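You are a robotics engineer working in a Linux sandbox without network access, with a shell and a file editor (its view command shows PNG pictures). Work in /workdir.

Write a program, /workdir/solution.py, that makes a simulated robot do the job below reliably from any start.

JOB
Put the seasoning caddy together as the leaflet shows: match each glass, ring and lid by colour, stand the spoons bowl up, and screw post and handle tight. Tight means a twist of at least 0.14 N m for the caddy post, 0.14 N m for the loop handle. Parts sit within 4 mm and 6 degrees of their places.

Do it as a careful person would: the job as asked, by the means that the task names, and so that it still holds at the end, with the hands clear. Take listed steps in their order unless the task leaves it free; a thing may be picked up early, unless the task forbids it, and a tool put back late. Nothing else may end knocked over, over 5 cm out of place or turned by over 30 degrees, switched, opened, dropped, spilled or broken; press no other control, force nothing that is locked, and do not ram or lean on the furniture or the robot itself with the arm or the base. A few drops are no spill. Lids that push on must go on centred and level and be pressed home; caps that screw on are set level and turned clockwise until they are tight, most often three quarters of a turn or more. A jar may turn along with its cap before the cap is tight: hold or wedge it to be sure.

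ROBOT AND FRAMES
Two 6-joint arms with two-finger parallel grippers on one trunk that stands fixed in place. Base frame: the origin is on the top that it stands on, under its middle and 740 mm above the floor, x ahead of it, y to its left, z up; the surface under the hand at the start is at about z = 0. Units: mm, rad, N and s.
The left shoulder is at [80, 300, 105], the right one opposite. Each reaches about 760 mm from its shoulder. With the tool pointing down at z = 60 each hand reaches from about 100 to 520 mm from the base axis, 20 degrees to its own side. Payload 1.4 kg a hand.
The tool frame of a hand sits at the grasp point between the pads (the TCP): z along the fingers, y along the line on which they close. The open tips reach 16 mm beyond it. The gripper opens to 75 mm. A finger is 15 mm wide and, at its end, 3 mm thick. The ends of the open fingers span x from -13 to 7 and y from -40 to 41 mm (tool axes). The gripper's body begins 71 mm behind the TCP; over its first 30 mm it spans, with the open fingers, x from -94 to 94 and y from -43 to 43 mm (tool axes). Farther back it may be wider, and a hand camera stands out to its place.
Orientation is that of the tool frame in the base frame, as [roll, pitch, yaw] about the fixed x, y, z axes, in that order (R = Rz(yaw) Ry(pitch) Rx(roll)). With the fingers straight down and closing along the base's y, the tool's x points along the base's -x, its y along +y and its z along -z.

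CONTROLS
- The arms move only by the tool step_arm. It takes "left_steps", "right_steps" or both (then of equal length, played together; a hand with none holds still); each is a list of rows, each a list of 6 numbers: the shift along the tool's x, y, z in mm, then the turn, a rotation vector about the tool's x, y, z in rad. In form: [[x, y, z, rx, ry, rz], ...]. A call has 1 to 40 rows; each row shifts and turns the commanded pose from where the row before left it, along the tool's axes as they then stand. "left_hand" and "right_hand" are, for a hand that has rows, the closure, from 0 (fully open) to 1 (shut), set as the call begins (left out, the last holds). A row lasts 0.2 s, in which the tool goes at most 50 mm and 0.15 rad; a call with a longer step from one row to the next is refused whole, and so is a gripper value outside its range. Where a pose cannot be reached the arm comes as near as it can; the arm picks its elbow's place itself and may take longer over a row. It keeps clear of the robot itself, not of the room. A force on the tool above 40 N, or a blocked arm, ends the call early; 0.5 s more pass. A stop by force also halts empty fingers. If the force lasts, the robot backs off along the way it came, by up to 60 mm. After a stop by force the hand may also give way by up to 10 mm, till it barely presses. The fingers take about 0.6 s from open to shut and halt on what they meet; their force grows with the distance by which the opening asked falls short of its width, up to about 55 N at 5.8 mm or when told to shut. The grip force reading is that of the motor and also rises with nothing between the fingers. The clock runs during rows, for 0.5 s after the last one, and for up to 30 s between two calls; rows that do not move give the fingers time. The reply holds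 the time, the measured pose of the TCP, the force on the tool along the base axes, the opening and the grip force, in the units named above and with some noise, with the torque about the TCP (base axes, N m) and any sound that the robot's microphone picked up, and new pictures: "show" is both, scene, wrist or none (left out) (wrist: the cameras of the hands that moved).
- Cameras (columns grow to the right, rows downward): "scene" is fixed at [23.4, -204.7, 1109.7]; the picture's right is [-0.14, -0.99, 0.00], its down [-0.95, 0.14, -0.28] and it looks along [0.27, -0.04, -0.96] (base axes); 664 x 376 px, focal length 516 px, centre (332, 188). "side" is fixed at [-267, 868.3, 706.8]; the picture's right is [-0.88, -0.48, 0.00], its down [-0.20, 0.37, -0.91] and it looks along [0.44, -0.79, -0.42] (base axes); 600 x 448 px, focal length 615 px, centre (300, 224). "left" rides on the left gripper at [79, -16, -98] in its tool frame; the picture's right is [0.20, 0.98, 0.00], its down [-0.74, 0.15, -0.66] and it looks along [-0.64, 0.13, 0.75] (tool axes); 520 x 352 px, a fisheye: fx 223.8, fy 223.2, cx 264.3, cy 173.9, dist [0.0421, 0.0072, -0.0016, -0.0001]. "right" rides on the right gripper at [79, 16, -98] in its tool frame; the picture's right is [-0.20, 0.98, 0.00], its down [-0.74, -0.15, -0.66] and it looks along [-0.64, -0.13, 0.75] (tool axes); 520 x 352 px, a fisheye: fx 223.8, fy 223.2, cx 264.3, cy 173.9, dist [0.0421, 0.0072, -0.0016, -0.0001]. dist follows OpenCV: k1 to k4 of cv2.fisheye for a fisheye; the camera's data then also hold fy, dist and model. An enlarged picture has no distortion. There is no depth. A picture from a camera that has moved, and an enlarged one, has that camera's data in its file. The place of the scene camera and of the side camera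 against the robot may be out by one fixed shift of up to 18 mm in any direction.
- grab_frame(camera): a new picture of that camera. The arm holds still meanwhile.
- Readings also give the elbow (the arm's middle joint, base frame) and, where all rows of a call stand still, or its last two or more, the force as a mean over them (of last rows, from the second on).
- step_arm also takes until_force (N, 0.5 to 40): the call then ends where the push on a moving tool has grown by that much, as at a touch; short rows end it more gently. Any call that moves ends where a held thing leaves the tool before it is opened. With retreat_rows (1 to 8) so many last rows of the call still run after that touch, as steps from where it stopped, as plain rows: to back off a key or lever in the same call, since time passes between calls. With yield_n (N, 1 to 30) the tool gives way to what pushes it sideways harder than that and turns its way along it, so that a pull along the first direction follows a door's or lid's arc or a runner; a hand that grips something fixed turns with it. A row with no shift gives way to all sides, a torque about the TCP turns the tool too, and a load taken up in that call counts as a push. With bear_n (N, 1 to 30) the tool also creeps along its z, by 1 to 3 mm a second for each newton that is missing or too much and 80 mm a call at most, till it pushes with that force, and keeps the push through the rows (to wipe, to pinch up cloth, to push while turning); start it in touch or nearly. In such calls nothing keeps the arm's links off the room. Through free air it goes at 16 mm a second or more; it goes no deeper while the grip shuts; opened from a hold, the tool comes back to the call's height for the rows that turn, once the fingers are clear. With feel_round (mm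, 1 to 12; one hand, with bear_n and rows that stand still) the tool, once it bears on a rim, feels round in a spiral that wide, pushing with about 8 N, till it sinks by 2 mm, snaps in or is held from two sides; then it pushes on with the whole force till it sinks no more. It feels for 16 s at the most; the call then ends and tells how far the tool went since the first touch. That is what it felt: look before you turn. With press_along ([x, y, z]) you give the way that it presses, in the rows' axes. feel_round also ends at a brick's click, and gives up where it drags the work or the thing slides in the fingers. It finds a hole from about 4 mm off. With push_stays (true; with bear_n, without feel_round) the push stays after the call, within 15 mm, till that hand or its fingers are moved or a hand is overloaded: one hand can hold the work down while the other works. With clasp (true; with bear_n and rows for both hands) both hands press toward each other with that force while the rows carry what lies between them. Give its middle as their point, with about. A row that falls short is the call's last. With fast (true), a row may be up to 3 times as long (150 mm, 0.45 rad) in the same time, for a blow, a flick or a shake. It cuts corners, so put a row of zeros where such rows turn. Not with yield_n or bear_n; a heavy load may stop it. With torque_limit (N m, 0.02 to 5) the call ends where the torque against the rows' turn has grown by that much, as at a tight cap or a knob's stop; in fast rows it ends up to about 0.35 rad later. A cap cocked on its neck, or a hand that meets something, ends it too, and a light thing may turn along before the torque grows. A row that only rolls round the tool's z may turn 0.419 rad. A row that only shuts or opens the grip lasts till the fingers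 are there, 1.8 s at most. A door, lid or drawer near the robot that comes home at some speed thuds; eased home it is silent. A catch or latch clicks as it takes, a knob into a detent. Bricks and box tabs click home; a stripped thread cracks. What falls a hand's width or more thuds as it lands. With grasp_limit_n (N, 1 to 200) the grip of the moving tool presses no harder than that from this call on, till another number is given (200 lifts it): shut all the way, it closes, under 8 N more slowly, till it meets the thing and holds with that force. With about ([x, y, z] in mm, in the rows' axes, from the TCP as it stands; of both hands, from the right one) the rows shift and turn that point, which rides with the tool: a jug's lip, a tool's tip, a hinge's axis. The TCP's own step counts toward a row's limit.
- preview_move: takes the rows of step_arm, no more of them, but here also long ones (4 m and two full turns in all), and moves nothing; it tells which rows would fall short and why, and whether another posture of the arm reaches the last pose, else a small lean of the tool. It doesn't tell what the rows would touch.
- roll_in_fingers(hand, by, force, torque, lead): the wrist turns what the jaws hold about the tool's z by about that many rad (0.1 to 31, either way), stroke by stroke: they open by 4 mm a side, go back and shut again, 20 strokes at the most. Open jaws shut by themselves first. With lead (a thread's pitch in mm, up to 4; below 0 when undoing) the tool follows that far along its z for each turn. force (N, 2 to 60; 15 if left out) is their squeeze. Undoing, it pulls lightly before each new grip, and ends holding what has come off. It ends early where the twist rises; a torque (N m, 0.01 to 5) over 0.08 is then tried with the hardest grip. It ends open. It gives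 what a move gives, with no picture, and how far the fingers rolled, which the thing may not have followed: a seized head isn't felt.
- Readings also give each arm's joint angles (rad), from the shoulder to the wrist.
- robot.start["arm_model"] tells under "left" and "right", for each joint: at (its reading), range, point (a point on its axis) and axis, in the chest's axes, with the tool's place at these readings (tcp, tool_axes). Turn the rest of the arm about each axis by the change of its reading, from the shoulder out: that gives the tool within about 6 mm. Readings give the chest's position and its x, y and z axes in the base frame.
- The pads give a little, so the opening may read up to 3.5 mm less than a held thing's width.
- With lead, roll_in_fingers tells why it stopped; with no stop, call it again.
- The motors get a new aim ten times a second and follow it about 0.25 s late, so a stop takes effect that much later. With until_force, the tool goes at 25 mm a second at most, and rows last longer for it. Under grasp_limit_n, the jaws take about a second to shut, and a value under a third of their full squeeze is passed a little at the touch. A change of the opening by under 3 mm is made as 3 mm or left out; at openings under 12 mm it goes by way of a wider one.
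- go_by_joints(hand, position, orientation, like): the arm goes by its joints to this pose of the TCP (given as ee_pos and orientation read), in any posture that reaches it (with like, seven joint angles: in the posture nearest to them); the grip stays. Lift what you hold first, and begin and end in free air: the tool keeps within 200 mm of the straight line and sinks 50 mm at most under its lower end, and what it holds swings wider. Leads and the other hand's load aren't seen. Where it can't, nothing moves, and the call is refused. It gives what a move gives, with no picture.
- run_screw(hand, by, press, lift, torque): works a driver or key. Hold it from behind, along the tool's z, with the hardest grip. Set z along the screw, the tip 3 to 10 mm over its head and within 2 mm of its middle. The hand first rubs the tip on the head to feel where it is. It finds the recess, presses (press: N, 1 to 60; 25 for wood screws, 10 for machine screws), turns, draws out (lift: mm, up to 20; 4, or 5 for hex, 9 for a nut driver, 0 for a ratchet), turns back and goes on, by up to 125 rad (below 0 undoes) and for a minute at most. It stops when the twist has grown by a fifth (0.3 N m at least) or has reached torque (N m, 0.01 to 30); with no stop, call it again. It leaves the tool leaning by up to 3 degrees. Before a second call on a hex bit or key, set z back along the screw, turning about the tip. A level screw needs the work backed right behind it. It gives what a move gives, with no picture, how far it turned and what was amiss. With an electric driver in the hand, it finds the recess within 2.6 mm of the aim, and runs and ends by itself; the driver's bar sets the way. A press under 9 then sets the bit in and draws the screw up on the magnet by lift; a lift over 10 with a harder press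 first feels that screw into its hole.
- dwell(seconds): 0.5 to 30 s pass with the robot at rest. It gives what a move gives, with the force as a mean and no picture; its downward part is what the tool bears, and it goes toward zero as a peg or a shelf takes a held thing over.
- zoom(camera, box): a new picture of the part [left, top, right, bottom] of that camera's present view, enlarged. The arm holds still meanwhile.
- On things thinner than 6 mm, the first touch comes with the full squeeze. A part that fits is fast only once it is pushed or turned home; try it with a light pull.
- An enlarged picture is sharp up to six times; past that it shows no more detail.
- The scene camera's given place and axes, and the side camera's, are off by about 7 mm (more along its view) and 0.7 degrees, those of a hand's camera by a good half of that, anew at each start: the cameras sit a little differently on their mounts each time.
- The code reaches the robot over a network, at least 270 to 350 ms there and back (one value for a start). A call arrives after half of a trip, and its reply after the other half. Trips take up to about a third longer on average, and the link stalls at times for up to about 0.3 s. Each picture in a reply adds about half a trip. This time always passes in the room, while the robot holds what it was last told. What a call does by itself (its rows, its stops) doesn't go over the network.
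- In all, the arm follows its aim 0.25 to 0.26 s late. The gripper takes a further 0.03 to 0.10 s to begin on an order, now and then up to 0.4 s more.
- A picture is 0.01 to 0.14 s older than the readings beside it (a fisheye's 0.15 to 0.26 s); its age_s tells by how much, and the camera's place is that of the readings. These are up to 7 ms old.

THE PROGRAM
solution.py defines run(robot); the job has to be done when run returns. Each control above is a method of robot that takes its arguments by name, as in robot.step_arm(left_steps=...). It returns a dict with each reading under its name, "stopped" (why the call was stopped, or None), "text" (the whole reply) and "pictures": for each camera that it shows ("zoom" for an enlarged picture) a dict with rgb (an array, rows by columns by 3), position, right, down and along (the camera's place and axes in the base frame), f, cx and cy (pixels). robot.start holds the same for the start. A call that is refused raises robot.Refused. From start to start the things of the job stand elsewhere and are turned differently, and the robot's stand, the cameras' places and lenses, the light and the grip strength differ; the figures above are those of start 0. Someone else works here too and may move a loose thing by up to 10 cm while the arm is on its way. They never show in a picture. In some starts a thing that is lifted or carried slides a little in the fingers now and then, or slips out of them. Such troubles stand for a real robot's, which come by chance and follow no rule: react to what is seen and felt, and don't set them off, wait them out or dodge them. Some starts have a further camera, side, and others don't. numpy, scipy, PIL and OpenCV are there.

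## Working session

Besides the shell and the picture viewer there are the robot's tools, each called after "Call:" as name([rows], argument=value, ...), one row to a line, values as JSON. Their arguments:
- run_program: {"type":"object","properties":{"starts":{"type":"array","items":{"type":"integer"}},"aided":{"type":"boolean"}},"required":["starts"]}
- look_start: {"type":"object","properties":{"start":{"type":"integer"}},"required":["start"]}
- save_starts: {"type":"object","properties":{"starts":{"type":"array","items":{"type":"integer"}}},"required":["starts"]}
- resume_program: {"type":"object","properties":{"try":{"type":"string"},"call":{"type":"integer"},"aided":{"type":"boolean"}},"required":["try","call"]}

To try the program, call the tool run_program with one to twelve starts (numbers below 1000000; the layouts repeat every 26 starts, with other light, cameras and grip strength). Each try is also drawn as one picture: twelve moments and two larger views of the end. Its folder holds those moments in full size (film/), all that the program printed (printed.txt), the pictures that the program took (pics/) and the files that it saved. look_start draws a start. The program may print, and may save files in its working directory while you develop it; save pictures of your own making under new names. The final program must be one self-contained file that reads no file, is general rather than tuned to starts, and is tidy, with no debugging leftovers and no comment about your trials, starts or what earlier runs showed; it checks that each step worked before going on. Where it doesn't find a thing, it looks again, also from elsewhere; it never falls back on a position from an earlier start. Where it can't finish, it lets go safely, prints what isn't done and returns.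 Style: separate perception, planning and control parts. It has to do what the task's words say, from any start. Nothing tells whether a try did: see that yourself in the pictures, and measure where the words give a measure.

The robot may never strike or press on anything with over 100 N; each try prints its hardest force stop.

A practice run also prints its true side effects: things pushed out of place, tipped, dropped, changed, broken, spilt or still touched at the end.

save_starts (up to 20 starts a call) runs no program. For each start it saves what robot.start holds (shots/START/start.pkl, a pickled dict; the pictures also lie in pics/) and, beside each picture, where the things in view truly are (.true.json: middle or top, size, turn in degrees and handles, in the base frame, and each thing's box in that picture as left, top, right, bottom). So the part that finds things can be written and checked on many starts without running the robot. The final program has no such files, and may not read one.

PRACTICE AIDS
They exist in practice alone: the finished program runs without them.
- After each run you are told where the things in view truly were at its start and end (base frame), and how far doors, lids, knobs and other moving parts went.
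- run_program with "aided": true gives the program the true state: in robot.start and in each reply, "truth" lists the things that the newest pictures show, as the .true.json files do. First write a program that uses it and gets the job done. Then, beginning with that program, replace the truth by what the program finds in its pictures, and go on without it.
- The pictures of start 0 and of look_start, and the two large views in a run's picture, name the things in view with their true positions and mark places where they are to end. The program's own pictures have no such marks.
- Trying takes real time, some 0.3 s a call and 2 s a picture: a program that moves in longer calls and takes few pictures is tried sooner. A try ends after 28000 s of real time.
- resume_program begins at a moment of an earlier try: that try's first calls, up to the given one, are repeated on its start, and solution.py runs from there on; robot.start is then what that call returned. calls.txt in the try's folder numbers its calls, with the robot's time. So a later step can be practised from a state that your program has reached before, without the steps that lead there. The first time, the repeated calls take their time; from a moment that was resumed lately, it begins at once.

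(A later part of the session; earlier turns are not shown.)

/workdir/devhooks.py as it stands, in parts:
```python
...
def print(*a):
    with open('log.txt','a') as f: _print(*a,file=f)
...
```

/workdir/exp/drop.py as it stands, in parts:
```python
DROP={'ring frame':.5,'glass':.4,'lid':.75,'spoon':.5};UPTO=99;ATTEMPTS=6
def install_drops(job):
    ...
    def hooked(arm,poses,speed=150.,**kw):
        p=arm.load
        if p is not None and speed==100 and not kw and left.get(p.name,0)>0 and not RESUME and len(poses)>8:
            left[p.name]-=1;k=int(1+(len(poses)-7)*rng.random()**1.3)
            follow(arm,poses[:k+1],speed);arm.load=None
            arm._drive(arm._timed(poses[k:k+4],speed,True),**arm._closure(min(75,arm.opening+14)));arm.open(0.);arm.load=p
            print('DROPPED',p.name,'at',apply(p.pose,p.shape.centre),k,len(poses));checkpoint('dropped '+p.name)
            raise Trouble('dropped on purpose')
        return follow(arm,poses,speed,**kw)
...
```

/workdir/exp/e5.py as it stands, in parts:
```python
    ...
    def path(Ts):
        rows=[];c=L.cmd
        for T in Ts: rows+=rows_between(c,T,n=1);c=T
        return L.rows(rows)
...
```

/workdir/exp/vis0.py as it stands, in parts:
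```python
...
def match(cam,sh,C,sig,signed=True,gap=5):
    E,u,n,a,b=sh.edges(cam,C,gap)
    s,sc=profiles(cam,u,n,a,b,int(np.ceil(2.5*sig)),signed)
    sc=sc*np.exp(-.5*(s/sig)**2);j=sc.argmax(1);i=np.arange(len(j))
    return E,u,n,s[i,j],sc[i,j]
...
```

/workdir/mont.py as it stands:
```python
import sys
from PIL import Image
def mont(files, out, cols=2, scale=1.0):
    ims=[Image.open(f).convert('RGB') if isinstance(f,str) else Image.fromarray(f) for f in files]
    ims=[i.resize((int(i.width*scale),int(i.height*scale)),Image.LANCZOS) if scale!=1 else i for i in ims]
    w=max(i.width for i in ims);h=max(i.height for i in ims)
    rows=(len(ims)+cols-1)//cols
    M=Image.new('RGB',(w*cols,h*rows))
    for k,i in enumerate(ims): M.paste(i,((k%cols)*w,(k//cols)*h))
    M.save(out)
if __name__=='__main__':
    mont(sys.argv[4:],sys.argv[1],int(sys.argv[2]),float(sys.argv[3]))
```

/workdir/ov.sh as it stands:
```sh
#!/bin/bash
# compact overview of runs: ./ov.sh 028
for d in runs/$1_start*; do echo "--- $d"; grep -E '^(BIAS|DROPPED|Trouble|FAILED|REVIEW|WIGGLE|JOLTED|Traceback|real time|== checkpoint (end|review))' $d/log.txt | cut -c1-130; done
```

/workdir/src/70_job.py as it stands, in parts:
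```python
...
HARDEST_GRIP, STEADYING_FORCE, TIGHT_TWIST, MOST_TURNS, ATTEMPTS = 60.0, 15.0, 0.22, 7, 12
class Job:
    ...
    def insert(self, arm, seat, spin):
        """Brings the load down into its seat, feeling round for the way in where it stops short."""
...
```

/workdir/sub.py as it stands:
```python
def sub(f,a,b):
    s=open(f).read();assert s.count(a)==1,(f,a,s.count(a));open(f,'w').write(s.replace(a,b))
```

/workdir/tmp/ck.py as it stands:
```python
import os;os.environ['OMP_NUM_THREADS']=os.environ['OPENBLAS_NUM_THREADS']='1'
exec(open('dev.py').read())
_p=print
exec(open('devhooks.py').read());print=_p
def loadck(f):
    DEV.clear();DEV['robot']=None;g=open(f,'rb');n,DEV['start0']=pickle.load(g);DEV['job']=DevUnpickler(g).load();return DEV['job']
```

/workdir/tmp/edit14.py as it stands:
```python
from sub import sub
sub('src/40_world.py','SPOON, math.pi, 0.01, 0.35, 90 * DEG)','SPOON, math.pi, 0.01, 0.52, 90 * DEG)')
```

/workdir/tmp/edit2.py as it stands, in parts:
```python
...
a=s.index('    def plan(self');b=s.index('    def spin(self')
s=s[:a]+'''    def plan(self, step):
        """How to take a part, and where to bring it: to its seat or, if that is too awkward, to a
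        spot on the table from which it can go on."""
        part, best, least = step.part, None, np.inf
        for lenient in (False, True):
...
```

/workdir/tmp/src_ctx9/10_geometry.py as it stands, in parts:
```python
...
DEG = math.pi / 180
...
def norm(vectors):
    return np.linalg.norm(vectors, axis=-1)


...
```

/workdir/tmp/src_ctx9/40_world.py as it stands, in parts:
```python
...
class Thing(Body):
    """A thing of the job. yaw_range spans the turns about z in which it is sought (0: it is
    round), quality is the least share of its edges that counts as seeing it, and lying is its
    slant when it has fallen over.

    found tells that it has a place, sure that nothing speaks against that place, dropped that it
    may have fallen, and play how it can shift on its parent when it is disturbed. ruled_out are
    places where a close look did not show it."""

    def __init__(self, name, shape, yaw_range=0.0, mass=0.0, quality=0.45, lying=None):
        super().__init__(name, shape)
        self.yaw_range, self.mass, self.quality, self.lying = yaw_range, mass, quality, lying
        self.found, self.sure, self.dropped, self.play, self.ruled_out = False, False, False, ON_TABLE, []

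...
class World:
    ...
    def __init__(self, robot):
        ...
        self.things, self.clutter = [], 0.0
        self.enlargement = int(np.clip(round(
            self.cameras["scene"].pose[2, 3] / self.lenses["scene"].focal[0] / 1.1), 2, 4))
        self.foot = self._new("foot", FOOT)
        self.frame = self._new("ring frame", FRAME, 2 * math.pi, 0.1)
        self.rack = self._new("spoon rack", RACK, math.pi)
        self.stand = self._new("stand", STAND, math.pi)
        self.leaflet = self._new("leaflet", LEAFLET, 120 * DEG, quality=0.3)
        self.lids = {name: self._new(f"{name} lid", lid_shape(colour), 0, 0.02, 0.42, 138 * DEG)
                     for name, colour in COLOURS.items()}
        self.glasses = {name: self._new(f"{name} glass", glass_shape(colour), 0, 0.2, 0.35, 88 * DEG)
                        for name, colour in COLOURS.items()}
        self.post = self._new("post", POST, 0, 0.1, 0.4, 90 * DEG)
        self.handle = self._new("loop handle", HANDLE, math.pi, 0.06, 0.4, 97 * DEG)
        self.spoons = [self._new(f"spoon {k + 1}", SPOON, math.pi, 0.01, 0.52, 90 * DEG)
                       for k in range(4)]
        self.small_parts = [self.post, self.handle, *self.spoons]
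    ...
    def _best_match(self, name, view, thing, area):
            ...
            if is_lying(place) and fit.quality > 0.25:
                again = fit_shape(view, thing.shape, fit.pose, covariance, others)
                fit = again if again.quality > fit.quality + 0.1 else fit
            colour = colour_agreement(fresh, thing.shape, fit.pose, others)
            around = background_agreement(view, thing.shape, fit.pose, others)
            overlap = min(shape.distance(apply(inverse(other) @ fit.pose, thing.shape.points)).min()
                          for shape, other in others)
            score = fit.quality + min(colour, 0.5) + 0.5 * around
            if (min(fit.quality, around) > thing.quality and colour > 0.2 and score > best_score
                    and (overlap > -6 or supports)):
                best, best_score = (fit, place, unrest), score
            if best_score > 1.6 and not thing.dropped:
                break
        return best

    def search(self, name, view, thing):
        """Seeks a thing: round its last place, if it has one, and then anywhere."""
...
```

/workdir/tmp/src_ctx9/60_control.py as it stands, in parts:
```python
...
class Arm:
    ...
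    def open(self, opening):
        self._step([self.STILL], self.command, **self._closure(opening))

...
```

```bash
cd /workdir; sed -n 33,52p runs/028_start38/log.txt | grep -i "green" | cut -c1-210; cat > tmp/t15.py <<'EOF'
import re,glob,numpy as np,collections
R=collections.defaultdict(list)
for f in sorted(glob.glob('runs/02[0-9]_*/log.txt')):
    for l in open(f):
        m=re.match(r'\s+\[(\d+)\] search (\w+) (.*?): (ok|NO) q (.*?) c \[(.*?)\] a \[(.*?)\].*slant ([\d.]+)( T.*err\[(.*?)\])?',l)
        if not m or m[4]!='ok': continue
        q=np.array(m[5].split(),float);c=np.array(m[6].split(),float);a=np.array(m[7].split(),float)
        err=np.linalg.norm(np.array(m[10].split(),float)) if m[10] else 0
        if len(q)!=len(c): k=None;qq=q.max();k=np.argmax(np.minimum(c,.5)+.5*a)
        else: k=np.argmax(q+np.minimum(c,.5)+.5*a);qq=q[k]
        kind=re.sub(r' \d','',m[3]);kind=kind.split()[-1] if 'glass' not in kind else kind
        R[(kind,'scene' if m[2]=='scene' else 'hand','lying' if float(m[8])>14 else 'up',err>45)].append((qq,c[k],a[k],f.split('/')[1],m[1]))
for k in sorted(R):
    v=np.array([x[:3] for x in R[k]])
    print(k,len(v),'q',np.sort(v[:,0])[:4],'c',np.sort(v[:,1])[:4],'a',np.sort(v[:,2])[:3]) if not k[3] else print(k,R[k][:5])
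EOF
python3 tmp/t15.py | sed 's/np.float64//g' | cut -c1-250
```

```text
   [24] measure right green lid: NO q 0.00 0.11 d [-2.   5.1  0.2] [-0.  0.  0.] m1 slant 0.0 T[ 162 -455   15] y-65 t0 err[ 14.3 110.6  -0.5]
   [24] search right green glass: ok q 0.66 c [0.4] a [0.53] d [1.  0.  0.3] [-0.2  0.4  0. ] m1 slant 0.0 T[ 161 -328   38] y-119 t0 err[5.3 0.  0. ]
('foot', 'scene', 'up', np.False_) 23 q [0.79 0.79 0.81 0.82] c [0.91 0.95 0.95 0.95] a [0.92 0.92 0.93]
('frame', 'hand', 'up', np.False_) 2 q [0.91 0.92] c [0.75 0.79] a [0.82 0.84]
('frame', 'scene', 'up', np.False_) 27 q [0.85 0.86 0.86 0.87] c [0.71 0.72 0.77 0.77] a [0.59 0.6  0.64]
('green glass', 'hand', 'lying', np.False_) 2 q [0.77 0.85] c [0.67 0.68] a [0.63 0.73]
('green glass', 'hand', 'up', np.False_) 8 q [0.36 0.37 0.66 0.77] c [0.26 0.27 0.4  0.49] a [0.51 0.52 0.53]
('green glass', 'scene', 'lying', np.False_) 2 q [0.85 0.9 ] c [0.7  0.78] a [0.86 0.93]
('green glass', 'scene', 'up', np.False_) 26 q [0.35 0.38 0.59 0.59] c [0.27 0.3  0.38 0.47] a [0.46 0.6  0.61]
('handle', 'hand', 'lying', np.False_) 3 q [0.48 0.5  0.75] c [0.76 0.8  0.82] a [0.93 0.94 0.94]
('handle', 'hand', 'up', np.False_) 1 q [0.75] c [0.53] a [0.95]
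('handle', 'scene', 'lying', np.False_) 8 q [0.66 0.66 0.86 0.86] c [0.69 0.69 0.78 0.79] a [0.81 0.87 0.87]
('handle', 'scene', 'up', np.False_) 3 q [0.57 0.73 0.91] c [0.27 0.5  0.52] a [0.7  0.77 0.9 ]
('handle', 'scene', 'up', np.True_) [((0.73), (0.49), (0.9), '022_start0', '280')]
('leaflet', 'scene', 'up', False) 23 q [0.63 0.65 0.65 0.75] c [0.83 0.84 0.85 0.86] a [0.56 0.56 0.56]
('lid', 'hand', 'lying', np.False_) 8 q [0.43 0.46 0.47 0.88] c [0.54 0.86 0.88 0.88] a [0.77 0.8  0.84]
('lid', 'hand', 'lying', np.True_) [((0.5), (0.41), (0.77), '024_start7', '510'), ((0.54), (0.35), (0.84), '024_start7', '576')]
('lid', 'hand', 'up', np.False_) 21 q [0.42 0.48 0.49 0.49] c [0.26 0.27 0.37 0.5 ] a [0.51 0.73 0.76]
('lid', 'hand', 'up', np.True_) [((0.43), (0.46), (0.87), '024_start7', '548')]
('lid', 'scene', 'lying', np.False_) 11 q [0.54 0.6  0.61 0.66] c [0.66 0.69 0.7  0.8 ] a [0.82 0.84 0.86]
('lid', 'scene', 'up', np.False_) 112 q [0.69 0.73 0.75 0.79] c [0.7  0.74 0.75 0.79] a [0.63 0.64 0.64]
('lid', 'scene', 'up', np.True_) [((0.43), (0.29), (0.82), '028_start38', '13')]
('post', 'hand', 'lying', np.False_) 3 q [0.61 0.75 0.9 ] c [0.54 0.58 0.66] a [0.95 0.95 0.95]
('post', 'hand', 'up', np.False_) 2 q [0.73 0.88] c [0.51 0.52] a [0.95 0.95]
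('post', 'scene', 'lying', np.False_) 4 q [0.67 0.67 0.69 0.71] c [0.25 0.64 0.66 0.72] a [0.66 0.9  0.9 ]
('post', 'scene', 'up', np.False_) 4 q [0.75 0.88 0.89 0.9 ] c [0.48 0.49 0.51 0.52] a [0.94 0.94 0.94]
('rack', 'scene', 'up', False) 23 q [0.69 0.69 0.81 0.81] c [0.79 0.8  0.81 0.83] a [0.73 0.74 0.74]
('red glass', 'scene', 'lying', np.False_) 1 q [0.87] c [0.38] a [0.92]
('red glass', 'scene', 'up', np.False_) 24 q [0.5  0.54 0.54 0.63] c [0.26 0.33 0.33 0.33] a [0.47 0.58 0.58]
('spoon', 'hand', 'lying', np.False_) 3 q [0.6  0.79 0.8 ] c [0.82 0.93 0.93] a [0.88 0.94 0.95]
('spoon', 'hand', 'up', np.False_) 2 q [0.77 0.79] c [0.55 0.57] a [0.95 0.95]
('spoon', 'scene', 'lying', np.False_) 4 q [0.86 0.92 0.97 0.98] c [0.54 0.8  0.81 0.87] a [0.86 0.93 0.94]
('spoon', 'scene', 'lying', np.True_) [((0.61), (0.61), (0.89), '024_start10', '688')]
('spoon', 'scene', 'up', np.False_) 8 q [0.65 0.66 0.71 0.76] c [0.31 0.32 0.32 0.36] a [0.81 0.83 0.87]
('spoon', 'scene', 'up', np.True_) [((0.48), (0.64), (0.81), '022_start12', '353'), ((0.76), (0.19), (0.77), '022_start12', '364'), ((0.76), (0.19), (0.77), '022_start12', '374'), ((0.3), (0.67), (0.54), '022_start3', '254')]
('stand', 'scene', 'up', False) 23 q [0.71 0.71 0.72 0.8 ] c [0.6  0.63 0.64 0.65] a [0.9 0.9 0.9]
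('white glass', 'hand', 'lying', np.False_) 1 q [0.87] c [0.76] a [0.66]
('white glass', 'hand', 'up', np.False_) 1 q [0.77] c [0.77] a [0.63]
('white glass', 'scene', 'lying', np.False_) 1 q [0.91] c [0.83] a [0.76]
('white glass', 'scene', 'up', np.False_) 24 q [0.68 0.68 0.72 0.73] c [0.5  0.57 0.57 0.7 ] a [0.61 0.61 0.61]
('yellow glass', 'hand', 'up', np.False_) 2 q [0.37 0.51] c [0.22 0.26] a [0.57 0.58]
('yellow glass', 'scene', 'up', np.False_) 25 q [0.36 0.36 0.36 0.36] c [0.22 0.23 0.33 0.33] a [0.61 0.61 0.61]
```

```bash
cd /workdir; cat > tmp/t16.py <<'EOF'
import re,glob
for f in sorted(glob.glob('runs/0[12][0-9]_*/log.txt')):
    L=open(f).read().split('\n')
    try: T=open(f.replace('log','trace')).read().split('\n')
    except: continue
    T={int(t.split()[0]):t for t in T if t}
    for i,l in enumerate(L):
        m=re.match(r'\s+\[(\d+)\] TEXT stopped in row (\d+).*held thing left',l)
        if m:
            n=int(m[1]);k=max(j for j in T if j<n and 'grasp_limit' in T[j])
            pick=[x for x in L[:i] if x.startswith('pick')]
            g=lambda t:(re.search(r'clock ([\d.]+)',t)[1],re.search(r'pos \[(.*?)\]',t)[1].split(),re.search(r'rows (\d+)',t)[1])
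            a,b=g(T[k]),g(T[n])
            print(f.split('/')[1],pick[-1][5:20] if pick else '',f'calls after grip {n-k} t+{float(b[0])-float(a[0]):.1f} row {m[2]}/{b[2]}','from',[round(float(x)) for x in a[1]],'at',[round(float(x)) for x in b[1]])
EOF
python3 tmp/t16.py
```

```text
017_start1  calls after grip 3 t+6.3 row 11/18 from [301, 273, 49] at [339, 30, 149]Traceback (most recent call last):
  File "/workdir/tmp/t16.py", line 10, in <module>
    n=int(m[1]);k=max(j for j in T if j<n and 'grasp_limit' in T[j])
                  ~~~^^^^^^^^^^^^^^^^^^^^^^^^^^^^^^^^^^^^^^^^^^^^^^^
ValueError: max() iterable argument is empty
```

```bash
cd /workdir; sed -i "s/k=max(j for j in T if j<n and 'grasp_limit' in T\[j\])/k=max([j for j in T if j<n and 'grasp_limit' in T[j]],default=n)/" tmp/t16.py; python3 tmp/t16.py
```

```text
017_start1  calls after grip 3 t+6.3 row 11/18 from [301, 273, 49] at [339, 30, 149]
019_start0 ring frame righ calls after grip 0 t+0.0 row 1/1 from [406, 70, 64] at [406, 70, 64]
021_start2 loop handle lef calls after grip 3 t+9.2 row 25/40 from [342, 513, 62] at [286, 236, 168]
022_start0 loop handle rig calls after grip 3 t+7.2 row 8/40 from [209, 96, 26] at [222, 140, 104]
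022_start12 loop handle lef calls after grip 1 t+2.4 row 6/6 from [273, 314, 69] at [272, 314, 113]
022_start12 spoon 4 right G calls after grip 65 t+155.5 row 6/22 from [302, 211, 21] at [369, -373, 189]
022_start3 post left Grip( calls after grip 3 t+5.4 row 6/19 from [371, 399, 58] at [374, 390, 158]
023_start3 post left Grip( calls after grip 3 t+7.2 row 14/14 from [371, 398, 56] at [426, 263, 159]
023_start3 green glass lef calls after grip 3 t+5.8 row 7/21 from [327, -183, 73] at [284, -100, 117]
023_start3 green glass lef calls after grip 3 t+5.2 row 5/27 from [323, -126, 73] at [308, -100, 142]
024_start10 ring frame left calls after grip 3 t+6.3 row 8/18 from [378, 243, 58] at [380, 195, 178]
024_start4 red lid right G calls after grip 3 t+5.6 row 5/18 from [476, -366, 34] at [478, -367, 135]
024_start8 white glass rig calls after grip 1 t+2.0 row 6/6 from [188, -39, 73] at [189, -38, 118]
025_start2 white lid right calls after grip 3 t+8.4 row 16/40 from [316, -503, 30] at [332, -463, 172]
028_start37 green glass lef calls after grip 1 t+3.1 row 6/6 from [223, -140, 68] at [223, -141, 110]
```

```bash
cd /workdir; cat > tmp/edit16.py <<'EOF'
from sub import sub
f='src/40_world.py'
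sub(f,'''    round), quality is the least share of its edges that counts as seeing it, and lying is its
    slant when it has fallen over.
''','''    round), quality and colour are the least shares of its edges and of its colours that count as
    seeing it, and lying is its slant when it has fallen over.
''')
sub(f,'quality=0.45, lying=None):','quality=0.45, lying=None, colour=0.2):')
sub(f,'''        self.yaw_range, self.mass, self.quality, self.lying = yaw_range, mass, quality, lying
''','''        self.yaw_range, self.mass, self.lying = yaw_range, mass, lying
        self.quality, self.colour = quality, colour
''')
sub(f,'0, 0.02, 0.42, 138 * DEG)','0, 0.02, 0.42, 138 * DEG, 0.45)')
sub(f,'and colour > 0.2 and score','and colour > thing.colour and score')
f='exp/drop.py'
sub(f,"DROP={'ring frame':.5,'glass':.4,'lid':.75,'spoon':.5};UPTO=99;ATTEMPTS=6","DROP={'ring frame':.75,'glass':.6,'lid':.6,'spoon':.5,'post':.75,'handle':.75};UPTO=99;ATTEMPTS=7\nJob.screw=lambda job,step:None")
sub(f,"rng.random()**1.3","rng.random()**1.5")
EOF
python3 -c "import sys;sys.path.insert(0,'/workdir');exec(open('tmp/edit16.py').read())"; python3 build.py dev exp/drop.py
```

```text
2690 lines
```

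Call:
run_program(starts=[27,31,32,35], aided=true)

```text
start 27: the program ran to its end; ended at 1834 s after 769 calls; force stops 0; side effects: none; picture: runs/029_start27/film.png
truly, at the start (base frame, mm): caddy foot middle [256.0, -143.0, 40.0], turned -59.0 degrees; chilli flakes glass middle [396.0, -353.0, 38.0], turned -106.0 degrees; red lid middle [412.0, -450.0, 15.0], turned -78.0 degrees; seasoning spoon middle [283.0, -539.0, 63.0], turned -89.0 degrees; sugar glass middle [293.0, -324.0, 38.0], turned -79.0 degrees; white lid middle [286.0, -423.0, 15.0], turned -79.0 degrees; seasoning spoon middle [343.0, -538.0, 63.0], turned -89.0 degrees; fish sauce glass middle [121.0, 46.0, 38.0], turned -123.0 degrees; yellow lid middle [141.0, 183.0, 15.0], turned -93.0 degrees; seasoning spoon middle [403.0, -537.0, 63.0], turned -89.0 degrees; vinegar glass middle [185.0, -329.0, 38.0], turned -129.0 degrees; green lid middle [82.0, -435.0, 15.0], turned -122.0 degrees; seasoning spoon middle [463.0, -537.0, 63.0], turned -89.0 degrees; ring frame middle [351.0, 100.0, 26.0], turned -89.0 degrees; caddy post middle [305.0, 272.0, 44.0], turned -74.0 degrees; loop handle middle [397.0, 298.0, 51.0], turned -74.0 degrees
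truly, at the end (base frame, mm): caddy foot middle [256.0, -143.0, 40.0], turned -59.0 degrees; chilli flakes glass middle [286.0, -110.0, 54.0], turned 130.0 degrees; red lid middle [286.0, -110.0, 100.0], turned -17.0 degrees; seasoning spoon middle [191.0, -144.0, 78.0], turned 44.0 degrees; sugar glass middle [291.0, -176.0, 54.0], turned -109.0 degrees; white lid middle [291.0, -175.0, 100.0], turned -25.0 degrees; seasoning spoon middle [256.0, -206.0, 78.0], turned -11.0 degrees; fish sauce glass middle [225.0, -176.0, 54.0], turned 19.0 degrees; yellow lid middle [225.0, -176.0, 100.0], turned -94.0 degrees; seasoning spoon middle [254.0, -79.0, 78.0], turned 104.0 degrees; vinegar glass middle [222.0, -112.0, 54.0], turned 46.0 degrees; green lid middle [223.0, -112.0, 100.0], turned -153.0 degrees; seasoning spoon middle [320.0, -142.0, 78.0], turned -15.0 degrees; ring frame middle [255.0, -143.0, 42.0], turned -89.0 degrees; caddy post middle [305.0, 271.0, 44.0], turned -73.0 degrees; loop handle middle [396.0, 298.0, 51.0], turned -74.0 degrees

start 31: the program ran to its end; ended at 2020 s after 805 calls; force stops 0; side effects: none; picture: runs/029_start31/film.png
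truly, at the start (base frame, mm): caddy foot middle [326.0, -123.0, 40.0], turned -114.0 degrees; chilli flakes glass middle [409.0, -309.0, 38.0], turned -102.0 degrees; red lid middle [447.0, -427.0, 15.0], turned -59.0 degrees; seasoning spoon middle [159.0, -478.0, 63.0], turned -119.0 degrees; sugar glass middle [318.0, -291.0, 38.0], turned -88.0 degrees; white lid middle [343.0, -395.0, 15.0], turned -89.0 degrees; seasoning spoon middle [212.0, -507.0, 63.0], turned -119.0 degrees; fish sauce glass middle [244.0, 54.0, 38.0], turned -59.0 degrees; yellow lid middle [127.0, 108.0, 15.0], turned -60.0 degrees; seasoning spoon middle [264.0, -537.0, 63.0], turned -119.0 degrees; vinegar glass middle [242.0, -296.0, 38.0], turned -91.0 degrees; green lid middle [221.0, -378.0, 15.0], turned -125.0 degrees; seasoning spoon middle [317.0, -566.0, 63.0], turned -119.0 degrees; ring frame middle [406.0, 136.0, 26.0], turned -91.0 degrees; caddy post middle [371.0, 280.0, 44.0], turned -89.0 degrees; loop handle middle [466.0, 281.0, 51.0], turned -89.0 degrees
truly, at the end (base frame, mm): caddy foot middle [325.0, -124.0, 40.0], turned -114.0 degrees; chilli flakes glass middle [361.0, -91.0, 54.0], turned -160.0 degrees; red lid middle [361.0, -90.0, 100.0], turned -38.0 degrees; seasoning spoon middle [322.0, -187.0, 78.0], turned -25.0 degrees; sugar glass middle [357.0, -157.0, 54.0], turned -101.0 degrees; white lid middle [357.0, -157.0, 100.0], turned 28.0 degrees; seasoning spoon middle [327.0, -60.0, 78.0], turned 18.0 degrees; fish sauce glass middle [292.0, -155.0, 54.0], turned -95.0 degrees; yellow lid middle [291.0, -154.0, 100.0], turned -111.0 degrees; seasoning spoon middle [260.0, -121.0, 78.0], turned -119.0 degrees; vinegar glass middle [293.0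, -89.0, 54.0], turned -66.0 degrees; green lid middle [293.0, -88.0, 100.0], turned -108.0 degrees; seasoning spoon middle [389.0, -126.0, 78.0], turned 102.0 degrees; ring frame middle [325.0, -123.0, 42.0], turned -93.0 degrees; caddy post middle [325.0, -124.0, 105.0], turned -140.0 degrees; loop handle middle [325.0, -124.0, 169.0], turned 22.0 degrees

start 32: the program ran to its end; ended at 2411 s after 925 calls; force stops 0; side effects: none; picture: runs/029_start32/film.png
truly, at the start (base frame, mm): caddy foot middle [340.0, -6.0, 40.0], turned -83.0 degrees; chilli flakes glass middle [445.0, -149.0, 38.0], turned -88.0 degrees; red lid middle [439.0, -233.0, 15.0], turned -90.0 degrees; seasoning spoon middle [342.0, -477.0, 63.0], turned -60.0 degrees; sugar glass middle [342.0, -172.0, 38.0], turned -112.0 degrees; white lid middle [358.0, -253.0, 15.0], turned -92.0 degrees; seasoning spoon middle [394.0, -447.0, 63.0], turned -60.0 degrees; fish sauce glass middle [139.0, 116.0, 38.0], turned -53.0 degrees; yellow lid middle [208.0, 271.0, 15.0], turned -75.0 degrees; seasoning spoon middle [447.0, -417.0, 63.0], turned -60.0 degrees; vinegar glass middle [236.0, -194.0, 38.0], turned -103.0 degrees; green lid middle [197.0, -301.0, 15.0], turned -66.0 degrees; seasoning spoon middle [499.0, -387.0, 63.0], turned -60.0 degrees; ring frame middle [471.0, 237.0, 26.0], turned -93.0 degrees; caddy post middle [311.0, 448.0, 44.0], turned -97.0 degrees; loop handle middle [405.0, 436.0, 51.0], turned -97.0 degrees
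truly, at the end (base frame, mm): caddy foot middle [340.0, -6.0, 40.0], turned -83.0 degrees; chilli flakes glass middle [380.0, 21.0, 54.0], turned -81.0 degrees; red lid middle [380.0, 20.0, 100.0], turned 65.0 degrees; seasoning spoon middle [278.0, 8.0, 78.0], turned 82.0 degrees; sugar glass middle [367.0, -47.0, 54.0], turned 158.0 degrees; white lid middle [366.0, -46.0, 100.0], turned -83.0 degrees; seasoning spoon middle [403.0, -20.0, 78.0], turned 50.0 degrees; fish sauce glass middle [301.0, -31.0, 54.0], turned -5.0 degrees; yellow lid middle [301.0, -30.0, 100.0], turned -94.0 degrees; seasoning spoon middle [434.0, -368.0, 63.0], turned -38.0 degrees; vinegar glass middle [316.0, 33.0, 54.0], turned -88.0 degrees; green lid middle [316.0, 33.0, 100.0], turned -40.0 degrees; seasoning spoon middle [353.0, 56.0, 78.0], turned -2.0 degrees; ring frame middle [340.0, -6.0, 42.0], turned -103.0 degrees; caddy post middle [340.0, -6.0, 105.0], turned -137.0 degrees; loop handle middle [340.0, -6.0, 169.0], turned -132.0 degrees

start 35: the program ran to its end; ended at 1692 s after 719 calls; force stops 0; side effects: none; picture: runs/029_start35/film.png
truly, at the start (base frame, mm): caddy foot middle [352.0, -120.0, 40.0], turned -108.0 degrees; chilli flakes glass middle [441.0, -296.0, 38.0], turned -83.0 degrees; red lid middle [512.0, -410.0, 15.0], turned -93.0 degrees; seasoning spoon middle [167.0, -479.0, 63.0], turned -120.0 degrees; sugar glass middle [277.0, -303.0, 38.0], turned -72.0 degrees; white lid middle [423.0, -424.0, 15.0], turned -74.0 degrees; seasoning spoon middle [219.0, -508.0, 63.0], turned -120.0 degrees; fish sauce glass middle [175.0, 42.0, 38.0], turned -53.0 degrees; yellow lid middle [109.0, 157.0, 15.0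], turned -87.0 degrees; seasoning spoon middle [272.0, -538.0, 63.0], turned -120.0 degrees; vinegar glass middle [190.0, -253.0, 38.0], turned -88.0 degrees; green lid middle [251.0, -388.0, 15.0], turned -95.0 degrees; seasoning spoon middle [324.0, -568.0, 63.0], turned -120.0 degrees; ring frame middle [406.0, 159.0, 26.0], turned -89.0 degrees; caddy post middle [354.0, 303.0, 44.0], turned -59.0 degrees; loop handle middle [436.0, 352.0, 51.0], turned -59.0 degrees
truly, at the end (base frame, mm): caddy foot middle [353.0, -120.0, 40.0], turned -108.0 degrees; chilli flakes glass middle [391.0, -93.0, 54.0], turned -89.0 degrees; red lid middle [392.0, -92.0, 100.0], turned -77.0 degrees; seasoning spoon middle [290.0, -109.0, 78.0], turned -75.0 degrees; sugar glass middle [382.0, -157.0, 54.0], turned -74.0 degrees; white lid middle [382.0, -156.0, 100.0], turned -29.0 degrees; seasoning spoon middle [344.0, -184.0, 78.0], turned -31.0 degrees; fish sauce glass middle [317.0, -147.0, 54.0], turned 137.0 degrees; yellow lid middle [317.0, -147.0, 100.0], turned -157.0 degrees; seasoning spoon middle [361.0, -57.0, 78.0], turned 32.0 degrees; vinegar glass middle [325.0, -83.0, 54.0], turned 3.0 degrees; green lid middle [325.0, -82.0, 100.0], turned -49.0 degrees; seasoning spoon middle [415.0, -129.0, 78.0], turned -25.0 degrees; ring frame middle [353.0, -120.0, 42.0], turned -98.0 degrees; caddy post middle [110.0, 242.0, 11.0], turned -162.0 degrees; loop handle middle [435.0, 352.0, 51.0], turned -60.0 degrees
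```

```bash
cd /workdir; ./ov.sh 029 | grep -v "dropped on purpose" | cut -c1-110
```

```text
--- runs/029_start27
DROPPED ring frame at [348.3    4.6  147.15] 12 30
WIGGLE 2.5
DROPPED post at [318.54 279.61 144.33] 2 59
Trouble: no hand can bring the post to its place.
Trouble: no hand can bring the post to its place.
Trouble: no hand can bring the post to its place.
Trouble: no hand can bring the post to its place.
Trouble: no hand can bring the post to its place.
Trouble: no hand can bring the post to its place.
FAILED the post could not be fitted
DROPPED yellow glass at [ 198.49 -117.68  118.32] 28 46
DROPPED red glass at [ 415.82 -280.66  121.83] 8 34
WIGGLE 2.5
Trouble: the right arm was stopped: out of reach.
DROPPED green glass at [ 292.49 -333.05  151.31] 5 58
DROPPED yellow lid at [231.77  70.4  133.14] 18 51
DROPPED spoon 4 at [ 498.84 -478.74  135.6 ] 7 63
Trouble: the spoon 4 is not seen where it should be.
DROPPED spoon 3 at [ 420.92 -215.8   222.63] 54 103
== checkpoint end at call 769, clock 1833.9, real 2389
real time 2390
--- runs/029_start31
DROPPED ring frame at [402.75  96.85 134.39] 6 31
DROPPED post at [378.69  -5.63 147.87] 39 57
WIGGLE 2.5
DROPPED red glass at [ 394.7  -119.47  140.53] 24 37
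Trouble: the right arm was stopped: out of reach.
Trouble: the right arm was stopped: stopped in row 14 (right hand): the held thing left the tool; the commande
DROPPED red lid at [ 454.15 -240.98  129.11] 22 47
DROPPED white lid at [ 347.74 -382.42   93.56] 1 42
DROPPED green lid at [ 224.87 -371.37  100.18] 1 70
DROPPED loop handle at [301.9  249.46 107.31] 17 77
WIGGLE 2.5
JOLTED spoon 4
JOLTED spoon 4
Trouble: the spoon 3 has slipped out of the fingers.
JOLTED spoon 1
WIGGLE 2.5
JOLTED spoon 3
JOLTED spoon 3
Trouble: the spoon 3 is not seen where it should be.
== checkpoint review at call 794, clock 1979.9, real 2556
== checkpoint end at call 805, clock 2019.8, real 2589
real time 2589
--- runs/029_start32
DROPPED ring frame at [446.15 150.98 141.46] 11 30
Trouble: the ring frame is not seen where it should be.
DROPPED post at [315.22 437.22 146.5 ] 4 64
Trouble: the post is not seen where it should be.
DROPPED yellow glass at [121.57  44.37  82.58] 2 44
DROPPED white glass at [ 332.03 -175.98  119.11] 2 35
DROPPED red lid at [400.24  -2.45 137.74] 31 39
DROPPED yellow lid at [216.96 186.6   92.76] 10 39
DROPPED green lid at [ 267.86 -155.07  155.54] 26 51
DROPPED white lid at [ 282.78 -131.63  130.92] 27 38
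DROPPED loop handle at [298.66 348.49 101.61] 12 66
DROPPED spoon 3 at [ 436.32 -409.91  124.42] 2 58
JOLTED spoon 1
JOLTED spoon 1
JOLTED spoon 1
Trouble: the spoon 3 is not seen where it should be.
Trouble: the spoon 3 is not seen where it should be.
Trouble: the spoon 3 is not seen where it should be.
Trouble: the spoon 3 is not seen where it should be.
Trouble: the spoon 3 is not seen where it should be.
Trouble: the spoon 3 is not seen where it should be.
Trouble: the spoon 3 is not seen where it should be.
FAILED the spoon 3 could not be fitted
== checkpoint end at call 925, clock 2410.5, real 3230
real time 3231
--- runs/029_start35
DROPPED post at [344.16 301.53 128.02] 1 58
Trouble: the left arm was stopped: out of reach.
Trouble: no hand can bring the post to its place.
Trouble: no hand can bring the post to its place.
Trouble: no hand can bring the post to its place.
Trouble: no hand can bring the post to its place.
Trouble: no hand can bring the post to its place.
FAILED the post could not be fitted
DROPPED yellow glass at [147.47 -24.98 100.68] 4 48
Trouble: the left arm was stopped: stopped in row 6 (left hand): the held thing left the tool; the commanded p
Trouble: the yellow glass has slipped out of the fingers.
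DROPPED red glass at [ 432.85 -293.21  121.01] 2 25
DROPPED white glass at [ 275.59 -295.01  104.77] 1 27
DROPPED green glass at [139.67 -69.09  87.14] 10 48
Trouble: the right arm was stopped: stopped in row 9 (right hand): the held thing left the tool; the commanded
DROPPED red lid at [ 448.4  -177.58  129.57] 29 46
DROPPED spoon 4 at [ 430.31 -418.86  126.48] 28 75
JOLTED spoon 3
JOLTED spoon 2
DROPPED spoon 1 at [ 264.71 -177.85  181.56] 66 85
== checkpoint end at call 719, clock 1692.2, real 2241
real time 2241
```

```bash
cd /workdir; grep -A45 "DROPPED post" runs/029_start27/log.txt | grep -v "measure scene.*ok" | cut -c1-230 | head -30; ls runs/029_start27/ck_00* runs/029_start27/ck_01*; echo;  grep -A120 "DROPPED post" runs/029_start35/log.txt | grep -v "measure scene.*ok" | cut -c1-230 | head -30; ls runs/029_start35/ck_00* runs/029_start35/ck_01*; cat tmp/t12.py tmp/t11.py
```

```text
DROPPED post at [318.54 279.61 144.33] 2 59
== checkpoint dropped post at call 139, clock 320.8, real 451
Trouble: dropped on purpose.
   [150] search scene yellow glass: NO q 0.39 0.21 0.38 0.15 0.39 0.09 0.07 0.37 c [0.12 0.11 0.12 0.08 0.12 0.04 0.06 0.12] a [0.59 0.67 0.58 0.56 0.58 0.8  0.78 0.58] d [  4.6 -14.    9.8] [ 0.1 -0.  -0. ] m7 slant 0.0 T[121  46
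   [150] search scene post: ok q 0.45 0.85 0.00 0.62 0.83 0.80 0.61 0.61 0.29 0.44 0.46 0.78 0.76 0.76 0.62 0.59 0.40 0.52 0.39 0.45 c [0.71 0.55 0.56 0.18 0.65 0.56 0.47 0.69 0.55 0.54 0.35 0.23] a [0.83 0.74 0.62 0.83 0.86 0.83 
   [154] search right post: NO q 0.39 0.37 0.30 0.31 0.33 0.24 0.34 0.31 0.34 0.35 0.45 0.42 0.49 0.38 0.37 0.38 0.22 0.25 0.21 0.34 0.29 0.33 0.37 0.43 0.42 0.45 0.42 c [0.88 0.87 0.89 0.86 0.86 0.89 0.91 0.73 0.86 0.88 0.87 0.56
   [154] measure right post: ok q 0.54 0.58 d [11.   0.1  1.4] [-3.4 14.2  0. ] m5 slant 90.1 T[305 271  44] y-73 t0 err[-210.8   93.9  -34.8]
Trouble: no hand can bring the post to its place.
   [166] search scene yellow glass: NO q 0.38 0.20 0.39 0.07 0.36 0.33 0.08 0.07 c [0.12 0.11 0.12 0.05 0.12 0.02 0.04 0.05] a [0.58 0.66 0.58 0.78 0.58 0.86 0.8  0.77] d [-13.8  -5.7   9.6] [ 0.1 -0.1  0. ] m10 slant 0.0 T[121  4
Trouble: no hand can bring the post to its place.
   [173] search scene yellow glass: NO q 0.39 0.09 0.39 0.12 0.39 0.19 0.07 0.32 c [0.12 0.04 0.12 0.08 0.12 0.11 0.06 0.02] a [0.59 0.8  0.58 0.57 0.59 0.67 0.77 0.84] d [-13.5  -6.3  11.5] [-0.  -0.1 -0. ] m10 slant 0.0 T[121  4
runs/029_start27/ck_0063.pkl
runs/029_start27/ck_0077.pkl
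runs/029_start27/ck_0126.pkl
runs/029_start27/ck_0139.pkl
runs/029_start27/ck_0194.pkl

DROPPED post at [344.16 301.53 128.02] 1 58
== checkpoint dropped post at call 48, clock 109.8, real 201
Trouble: dropped on purpose.
   [59] search scene post: ok q 0.33 0.22 0.39 0.34 0.61 0.68 0.51 0.46 0.29 0.31 0.55 0.62 0.31 0.33 0.35 0.42 0.47 0.58 0.64 0.72 c [0.07 0.12 0.   0.06 0.55 0.5  0.14 0.12 0.11 0.09 0.7  0.57] a [0.89 0.9  0.8  0.91 0.79 0.85 0
   [62] search right post: ok q 0.33 0.33 0.65 0.49 0.26 0.26 0.24 0.29 0.24 0.23 0.55 0.53 0.66 0.74 c [0.88 0.55 0.24 0.9  0.66 0.94 0.66 0.67 0.85 0.82] a [0.17 0.52 0.15 0.12 0.45 0.38 0.76 0.86 0.49 0.51] d [ 0.1 -1.8  1.4] [
   [64] measure right post: ok q 0.82 d [ 10.6 -23.6   1.4] [-0.6  3.8 -0.4] m14 slant 91.8 T[110 242  11] y-162 t90 err[-0.3 -4.1 -0.9]
pick post left [ 0  0 12] 22 290 -30 40.0
   [69] measure left post: ok q 0.50 0.53 d [-11.7   3.6  -0. ] [-2.7 -3.1  0.1] m2 slant 90.5 T[110 242  11] y-162 t90 err[-9.5 -1.9 -1.1]
   [70] TEXT left hand out of reach, approached as far as the arm can: row 5 (row 5: the arm would meet the robot's body; short by 13.0 mm and 0.017 rad)
Trouble: the left arm was stopped: out of reach.
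Trouble: no hand can bring the post to its place.
Trouble: no hand can bring the post to its place.
Trouble: no hand can bring the post to its place.
Trouble: no hand can bring the post to its place.
Trouble: no hand can bring the post to its place.
FAILED the post could not be fitted
== checkpoint 2 yellow glass at call 109, clock 214.0, real 416
pick yellow glass right [ 0  0 58] 54 73 20 3.4
   [111] measure right yellow glass: ok q 0.76 d [ 2.3 -2.  -2.4] [-0.  -0.3  0.1] m1 slant 0.0 T[175  42  38] y-53 t0 err[-9.2 -1.3  0. ]
   [114] measure right yellow glass: ok q 0.73 d [-0.7 -0.7 -0.6] [ 0.2  0.1 -0.2] m1 slant 0.0 T[175  42  38] y-53 t0 err[-9.3 -1.4  0. ]
grip error [-1.55 -0.91 -0.2   0.   -0.01 -0.01]
width 55.7 32.2
   [119] measure right yellow glass: ok q 0.82 d [ 0.1  2.4 -0.5] [0.6 0.3 0.1] m4 slant 1.1 T[175  38  75] y-53 t1 err[-8.9 -0.6 -1. ]
DROPPED yellow glass at [147.47 -24.98 100.68] 4 48
== checkpoint dropped yellow glass at call 122, clock 291.6, real 452
Trouble: dropped on purpose.
   [133] search scene yellow glass: ok q 0.22 0.23 0.24 0.07 0.88 0.87 0.35 0.37 0.22 0.23 0.51 0.57 0.29 0.86 0.30 0.87 0.25 0.42 c [0.39 0.32 0.39 0.12 0.68 0.22 0.36 0.26 0.35 0.68 0.68 0.25] a [0.33 0.54 0.33 0.56 0.92 0.85 0.
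   [136] search left yellow glass: ok q 0.10 0.13 0.08 0.06 0.78 0.81 0.14 0.11 0.12 0.17 0.13 0.79 0.82 0.28 0.30 c [0.3  0.26 0.28 0.17 0.56 0.14 0.37 0.21 0.24 0.29 0.56 0.25] a [0.54 0.6  0.51 0.7  0.72 0.65 0.59 0.57 0.53 0.5
   [138] measure left yellow glass: ok q 0.80 d [ 0.4  1.5 -1.2] [-0.6  1.4  0.1] m1 slant 86.1 T[136 -48  27] y-27 t88 err[-8.2  3.5  0.6]
pick yellow glass left [ 0  0 46] 53.5 -116 15 3.2
runs/029_start35/ck_0011.pkl
runs/029_start35/ck_0034.pkl
runs/029_start35/ck_0048.pkl
runs/029_start35/ck_0109.pkl
runs/029_start35/ck_0122.pkl
"""plan feasibility for fallen parts: t12.py run/ck index count"""
exec(open('tmp/ck.py').read())
job=loadck('runs/'+sys.argv[1]);w=job.world;step=job.steps[int(sys.argv[2])];p=step.part;rng=np.random.default_rng(0);old=p.pose
if 'lid' in p.name: p.lying=138*DEG;step.standing,step.lying=LID_GRIPS
for k in range(int(sys.argv[3])):
    for _ in range(200):
        c=old[:2,3]+rng.uniform(0,.9)*(w.foot.pose[:2,3]-old[:2,3])+rng.normal(size=2)*50
        q=shift(*c)@turn('z',rng.uniform(0,6.3))@p.slanted(p.lying)
        if gaps(apply(q,p.shape.points)[None],0.,job.planner.obstacles(p)+ROBOT_PARTS)[0]>4: break
    w.put(p,None,q,spread(.1),ON_TABLE);t0=time.time();g=gaps(apply(q,p.shape.points)[None],0.,job.planner.obstacles(p)+ROBOT_PARTS)[0]
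    try: pk,seat=job.planner.plan(step);r=f"{pk.hand} z{pk.grip.point[2]} h{pk.heading/DEG:.0f} t{pk.tilt/DEG:.0f} c{pk.cost:.0f} "+('seat' if seat is step.seat else f'table {np.round(seat.place[:2])} s{slant_of(seat.pose())/DEG:.0f}')
    except Trouble as e: r='FAIL'
    print(p.middle.round(0),'dir %.0f gap %.0f'%(bearing_of(q[:3,2])/DEG,g),r,'%.1fs'%(time.time()-t0),flush=True)
exec(open('tmp/ck.py').read())
for f in sys.argv[1:]:
    job=loadck('runs/'+f);w=job.world
    for t in w.things:
        if t.parent is None or t.shape is SPOON: print(t.name,t.middle.round(0),'slant %.0f'%(slant_of(t.pose)/DEG),'dir %.0f'%(bearing_of(t.pose[:3,2])/DEG),'yaw %.0f'%(yaw_of(t.pose)/DEG),t.sure,t.parent and t.parent.name if not t.held else 'held')
    print([(s.part.name,s.seat.place,s.done) for s in job.steps[-4:]])
```

```bash
cd /workdir; ls runs/029_start27/v01[45]* runs/029_start35/v00[56]* runs/029_start27/search_01[5]*; python3 mont.py tmp/m.png 2 1.0 runs/029_start27/v0154.jpg runs/029_start35/v0064.jpg runs/029_start35/v0069.jpg; python3 -c "
import cv2
im=cv2.imread('runs/029_start27/v0150.jpg');print(im.shape);cv2.imwrite('tmp/m2.png',cv2.resize(im,None,fx=1100/im.shape[1],fy=1100/im.shape[1],interpolation=cv2.INTER_AREA))"; cat tmp/t6.py
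```

```text
runs/029_start27/search_0150_post.pkl
runs/029_start27/search_0150_yellowglass.pkl
runs/029_start27/search_0154_post.pkl
runs/029_start27/v0150.jpg
runs/029_start27/v0154.jpg
runs/029_start35/v0059.jpg
runs/029_start35/v0062.jpg
runs/029_start35/v0064.jpg
runs/029_start35/v0069.jpg
(1128, 1992, 3)
"""replay saved searches: t6.py run:n,n ... ; draws tmp/v*.jpg"""
exec(open('tmp/ck.py').read())
import re
def print(*a): _p('   ',re.sub(r' d \[.*m\d+','',re.sub(' +',' ',' '.join(str(x) for x in a))))
for spec in sys.argv[1:]:
    run,ns=spec.split(':')
    for n in ns.split(','):
      for f in glob.glob(f'/workdir/runs/{run}/search_{int(n):04d}_*.pkl'):
        DEV.clear();DEV['robot']=None;g=open(f,'rb');n,DEV['start0']=pickle.load(g);job=DEV['job']=DevUnpickler(g).load();m=pickle.load(g);w=job.world
        DEV['robot']=type('R',(),dict(n=n,truth=m['truth']))();th=[t for t in w.things if t.name==m['thing']][0]
        for t in w.things: t.__dict__.setdefault('dropped',t is th)
        w.small_parts=[w.post,w.handle,*w.spoons]
        for t in w.glasses.values(): t.lying=88*DEG
        for t in w.lids.values(): t.lying=138*DEG
        v=View(cv2.imdecode(m['png'],1),Lens(**m['lens']),m['table'],w.cameras[m['name']].pose[2,:3])
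        os.chdir('/workdir/tmp');w.search(m['name'],v,th);os.chdir('/workdir')
```

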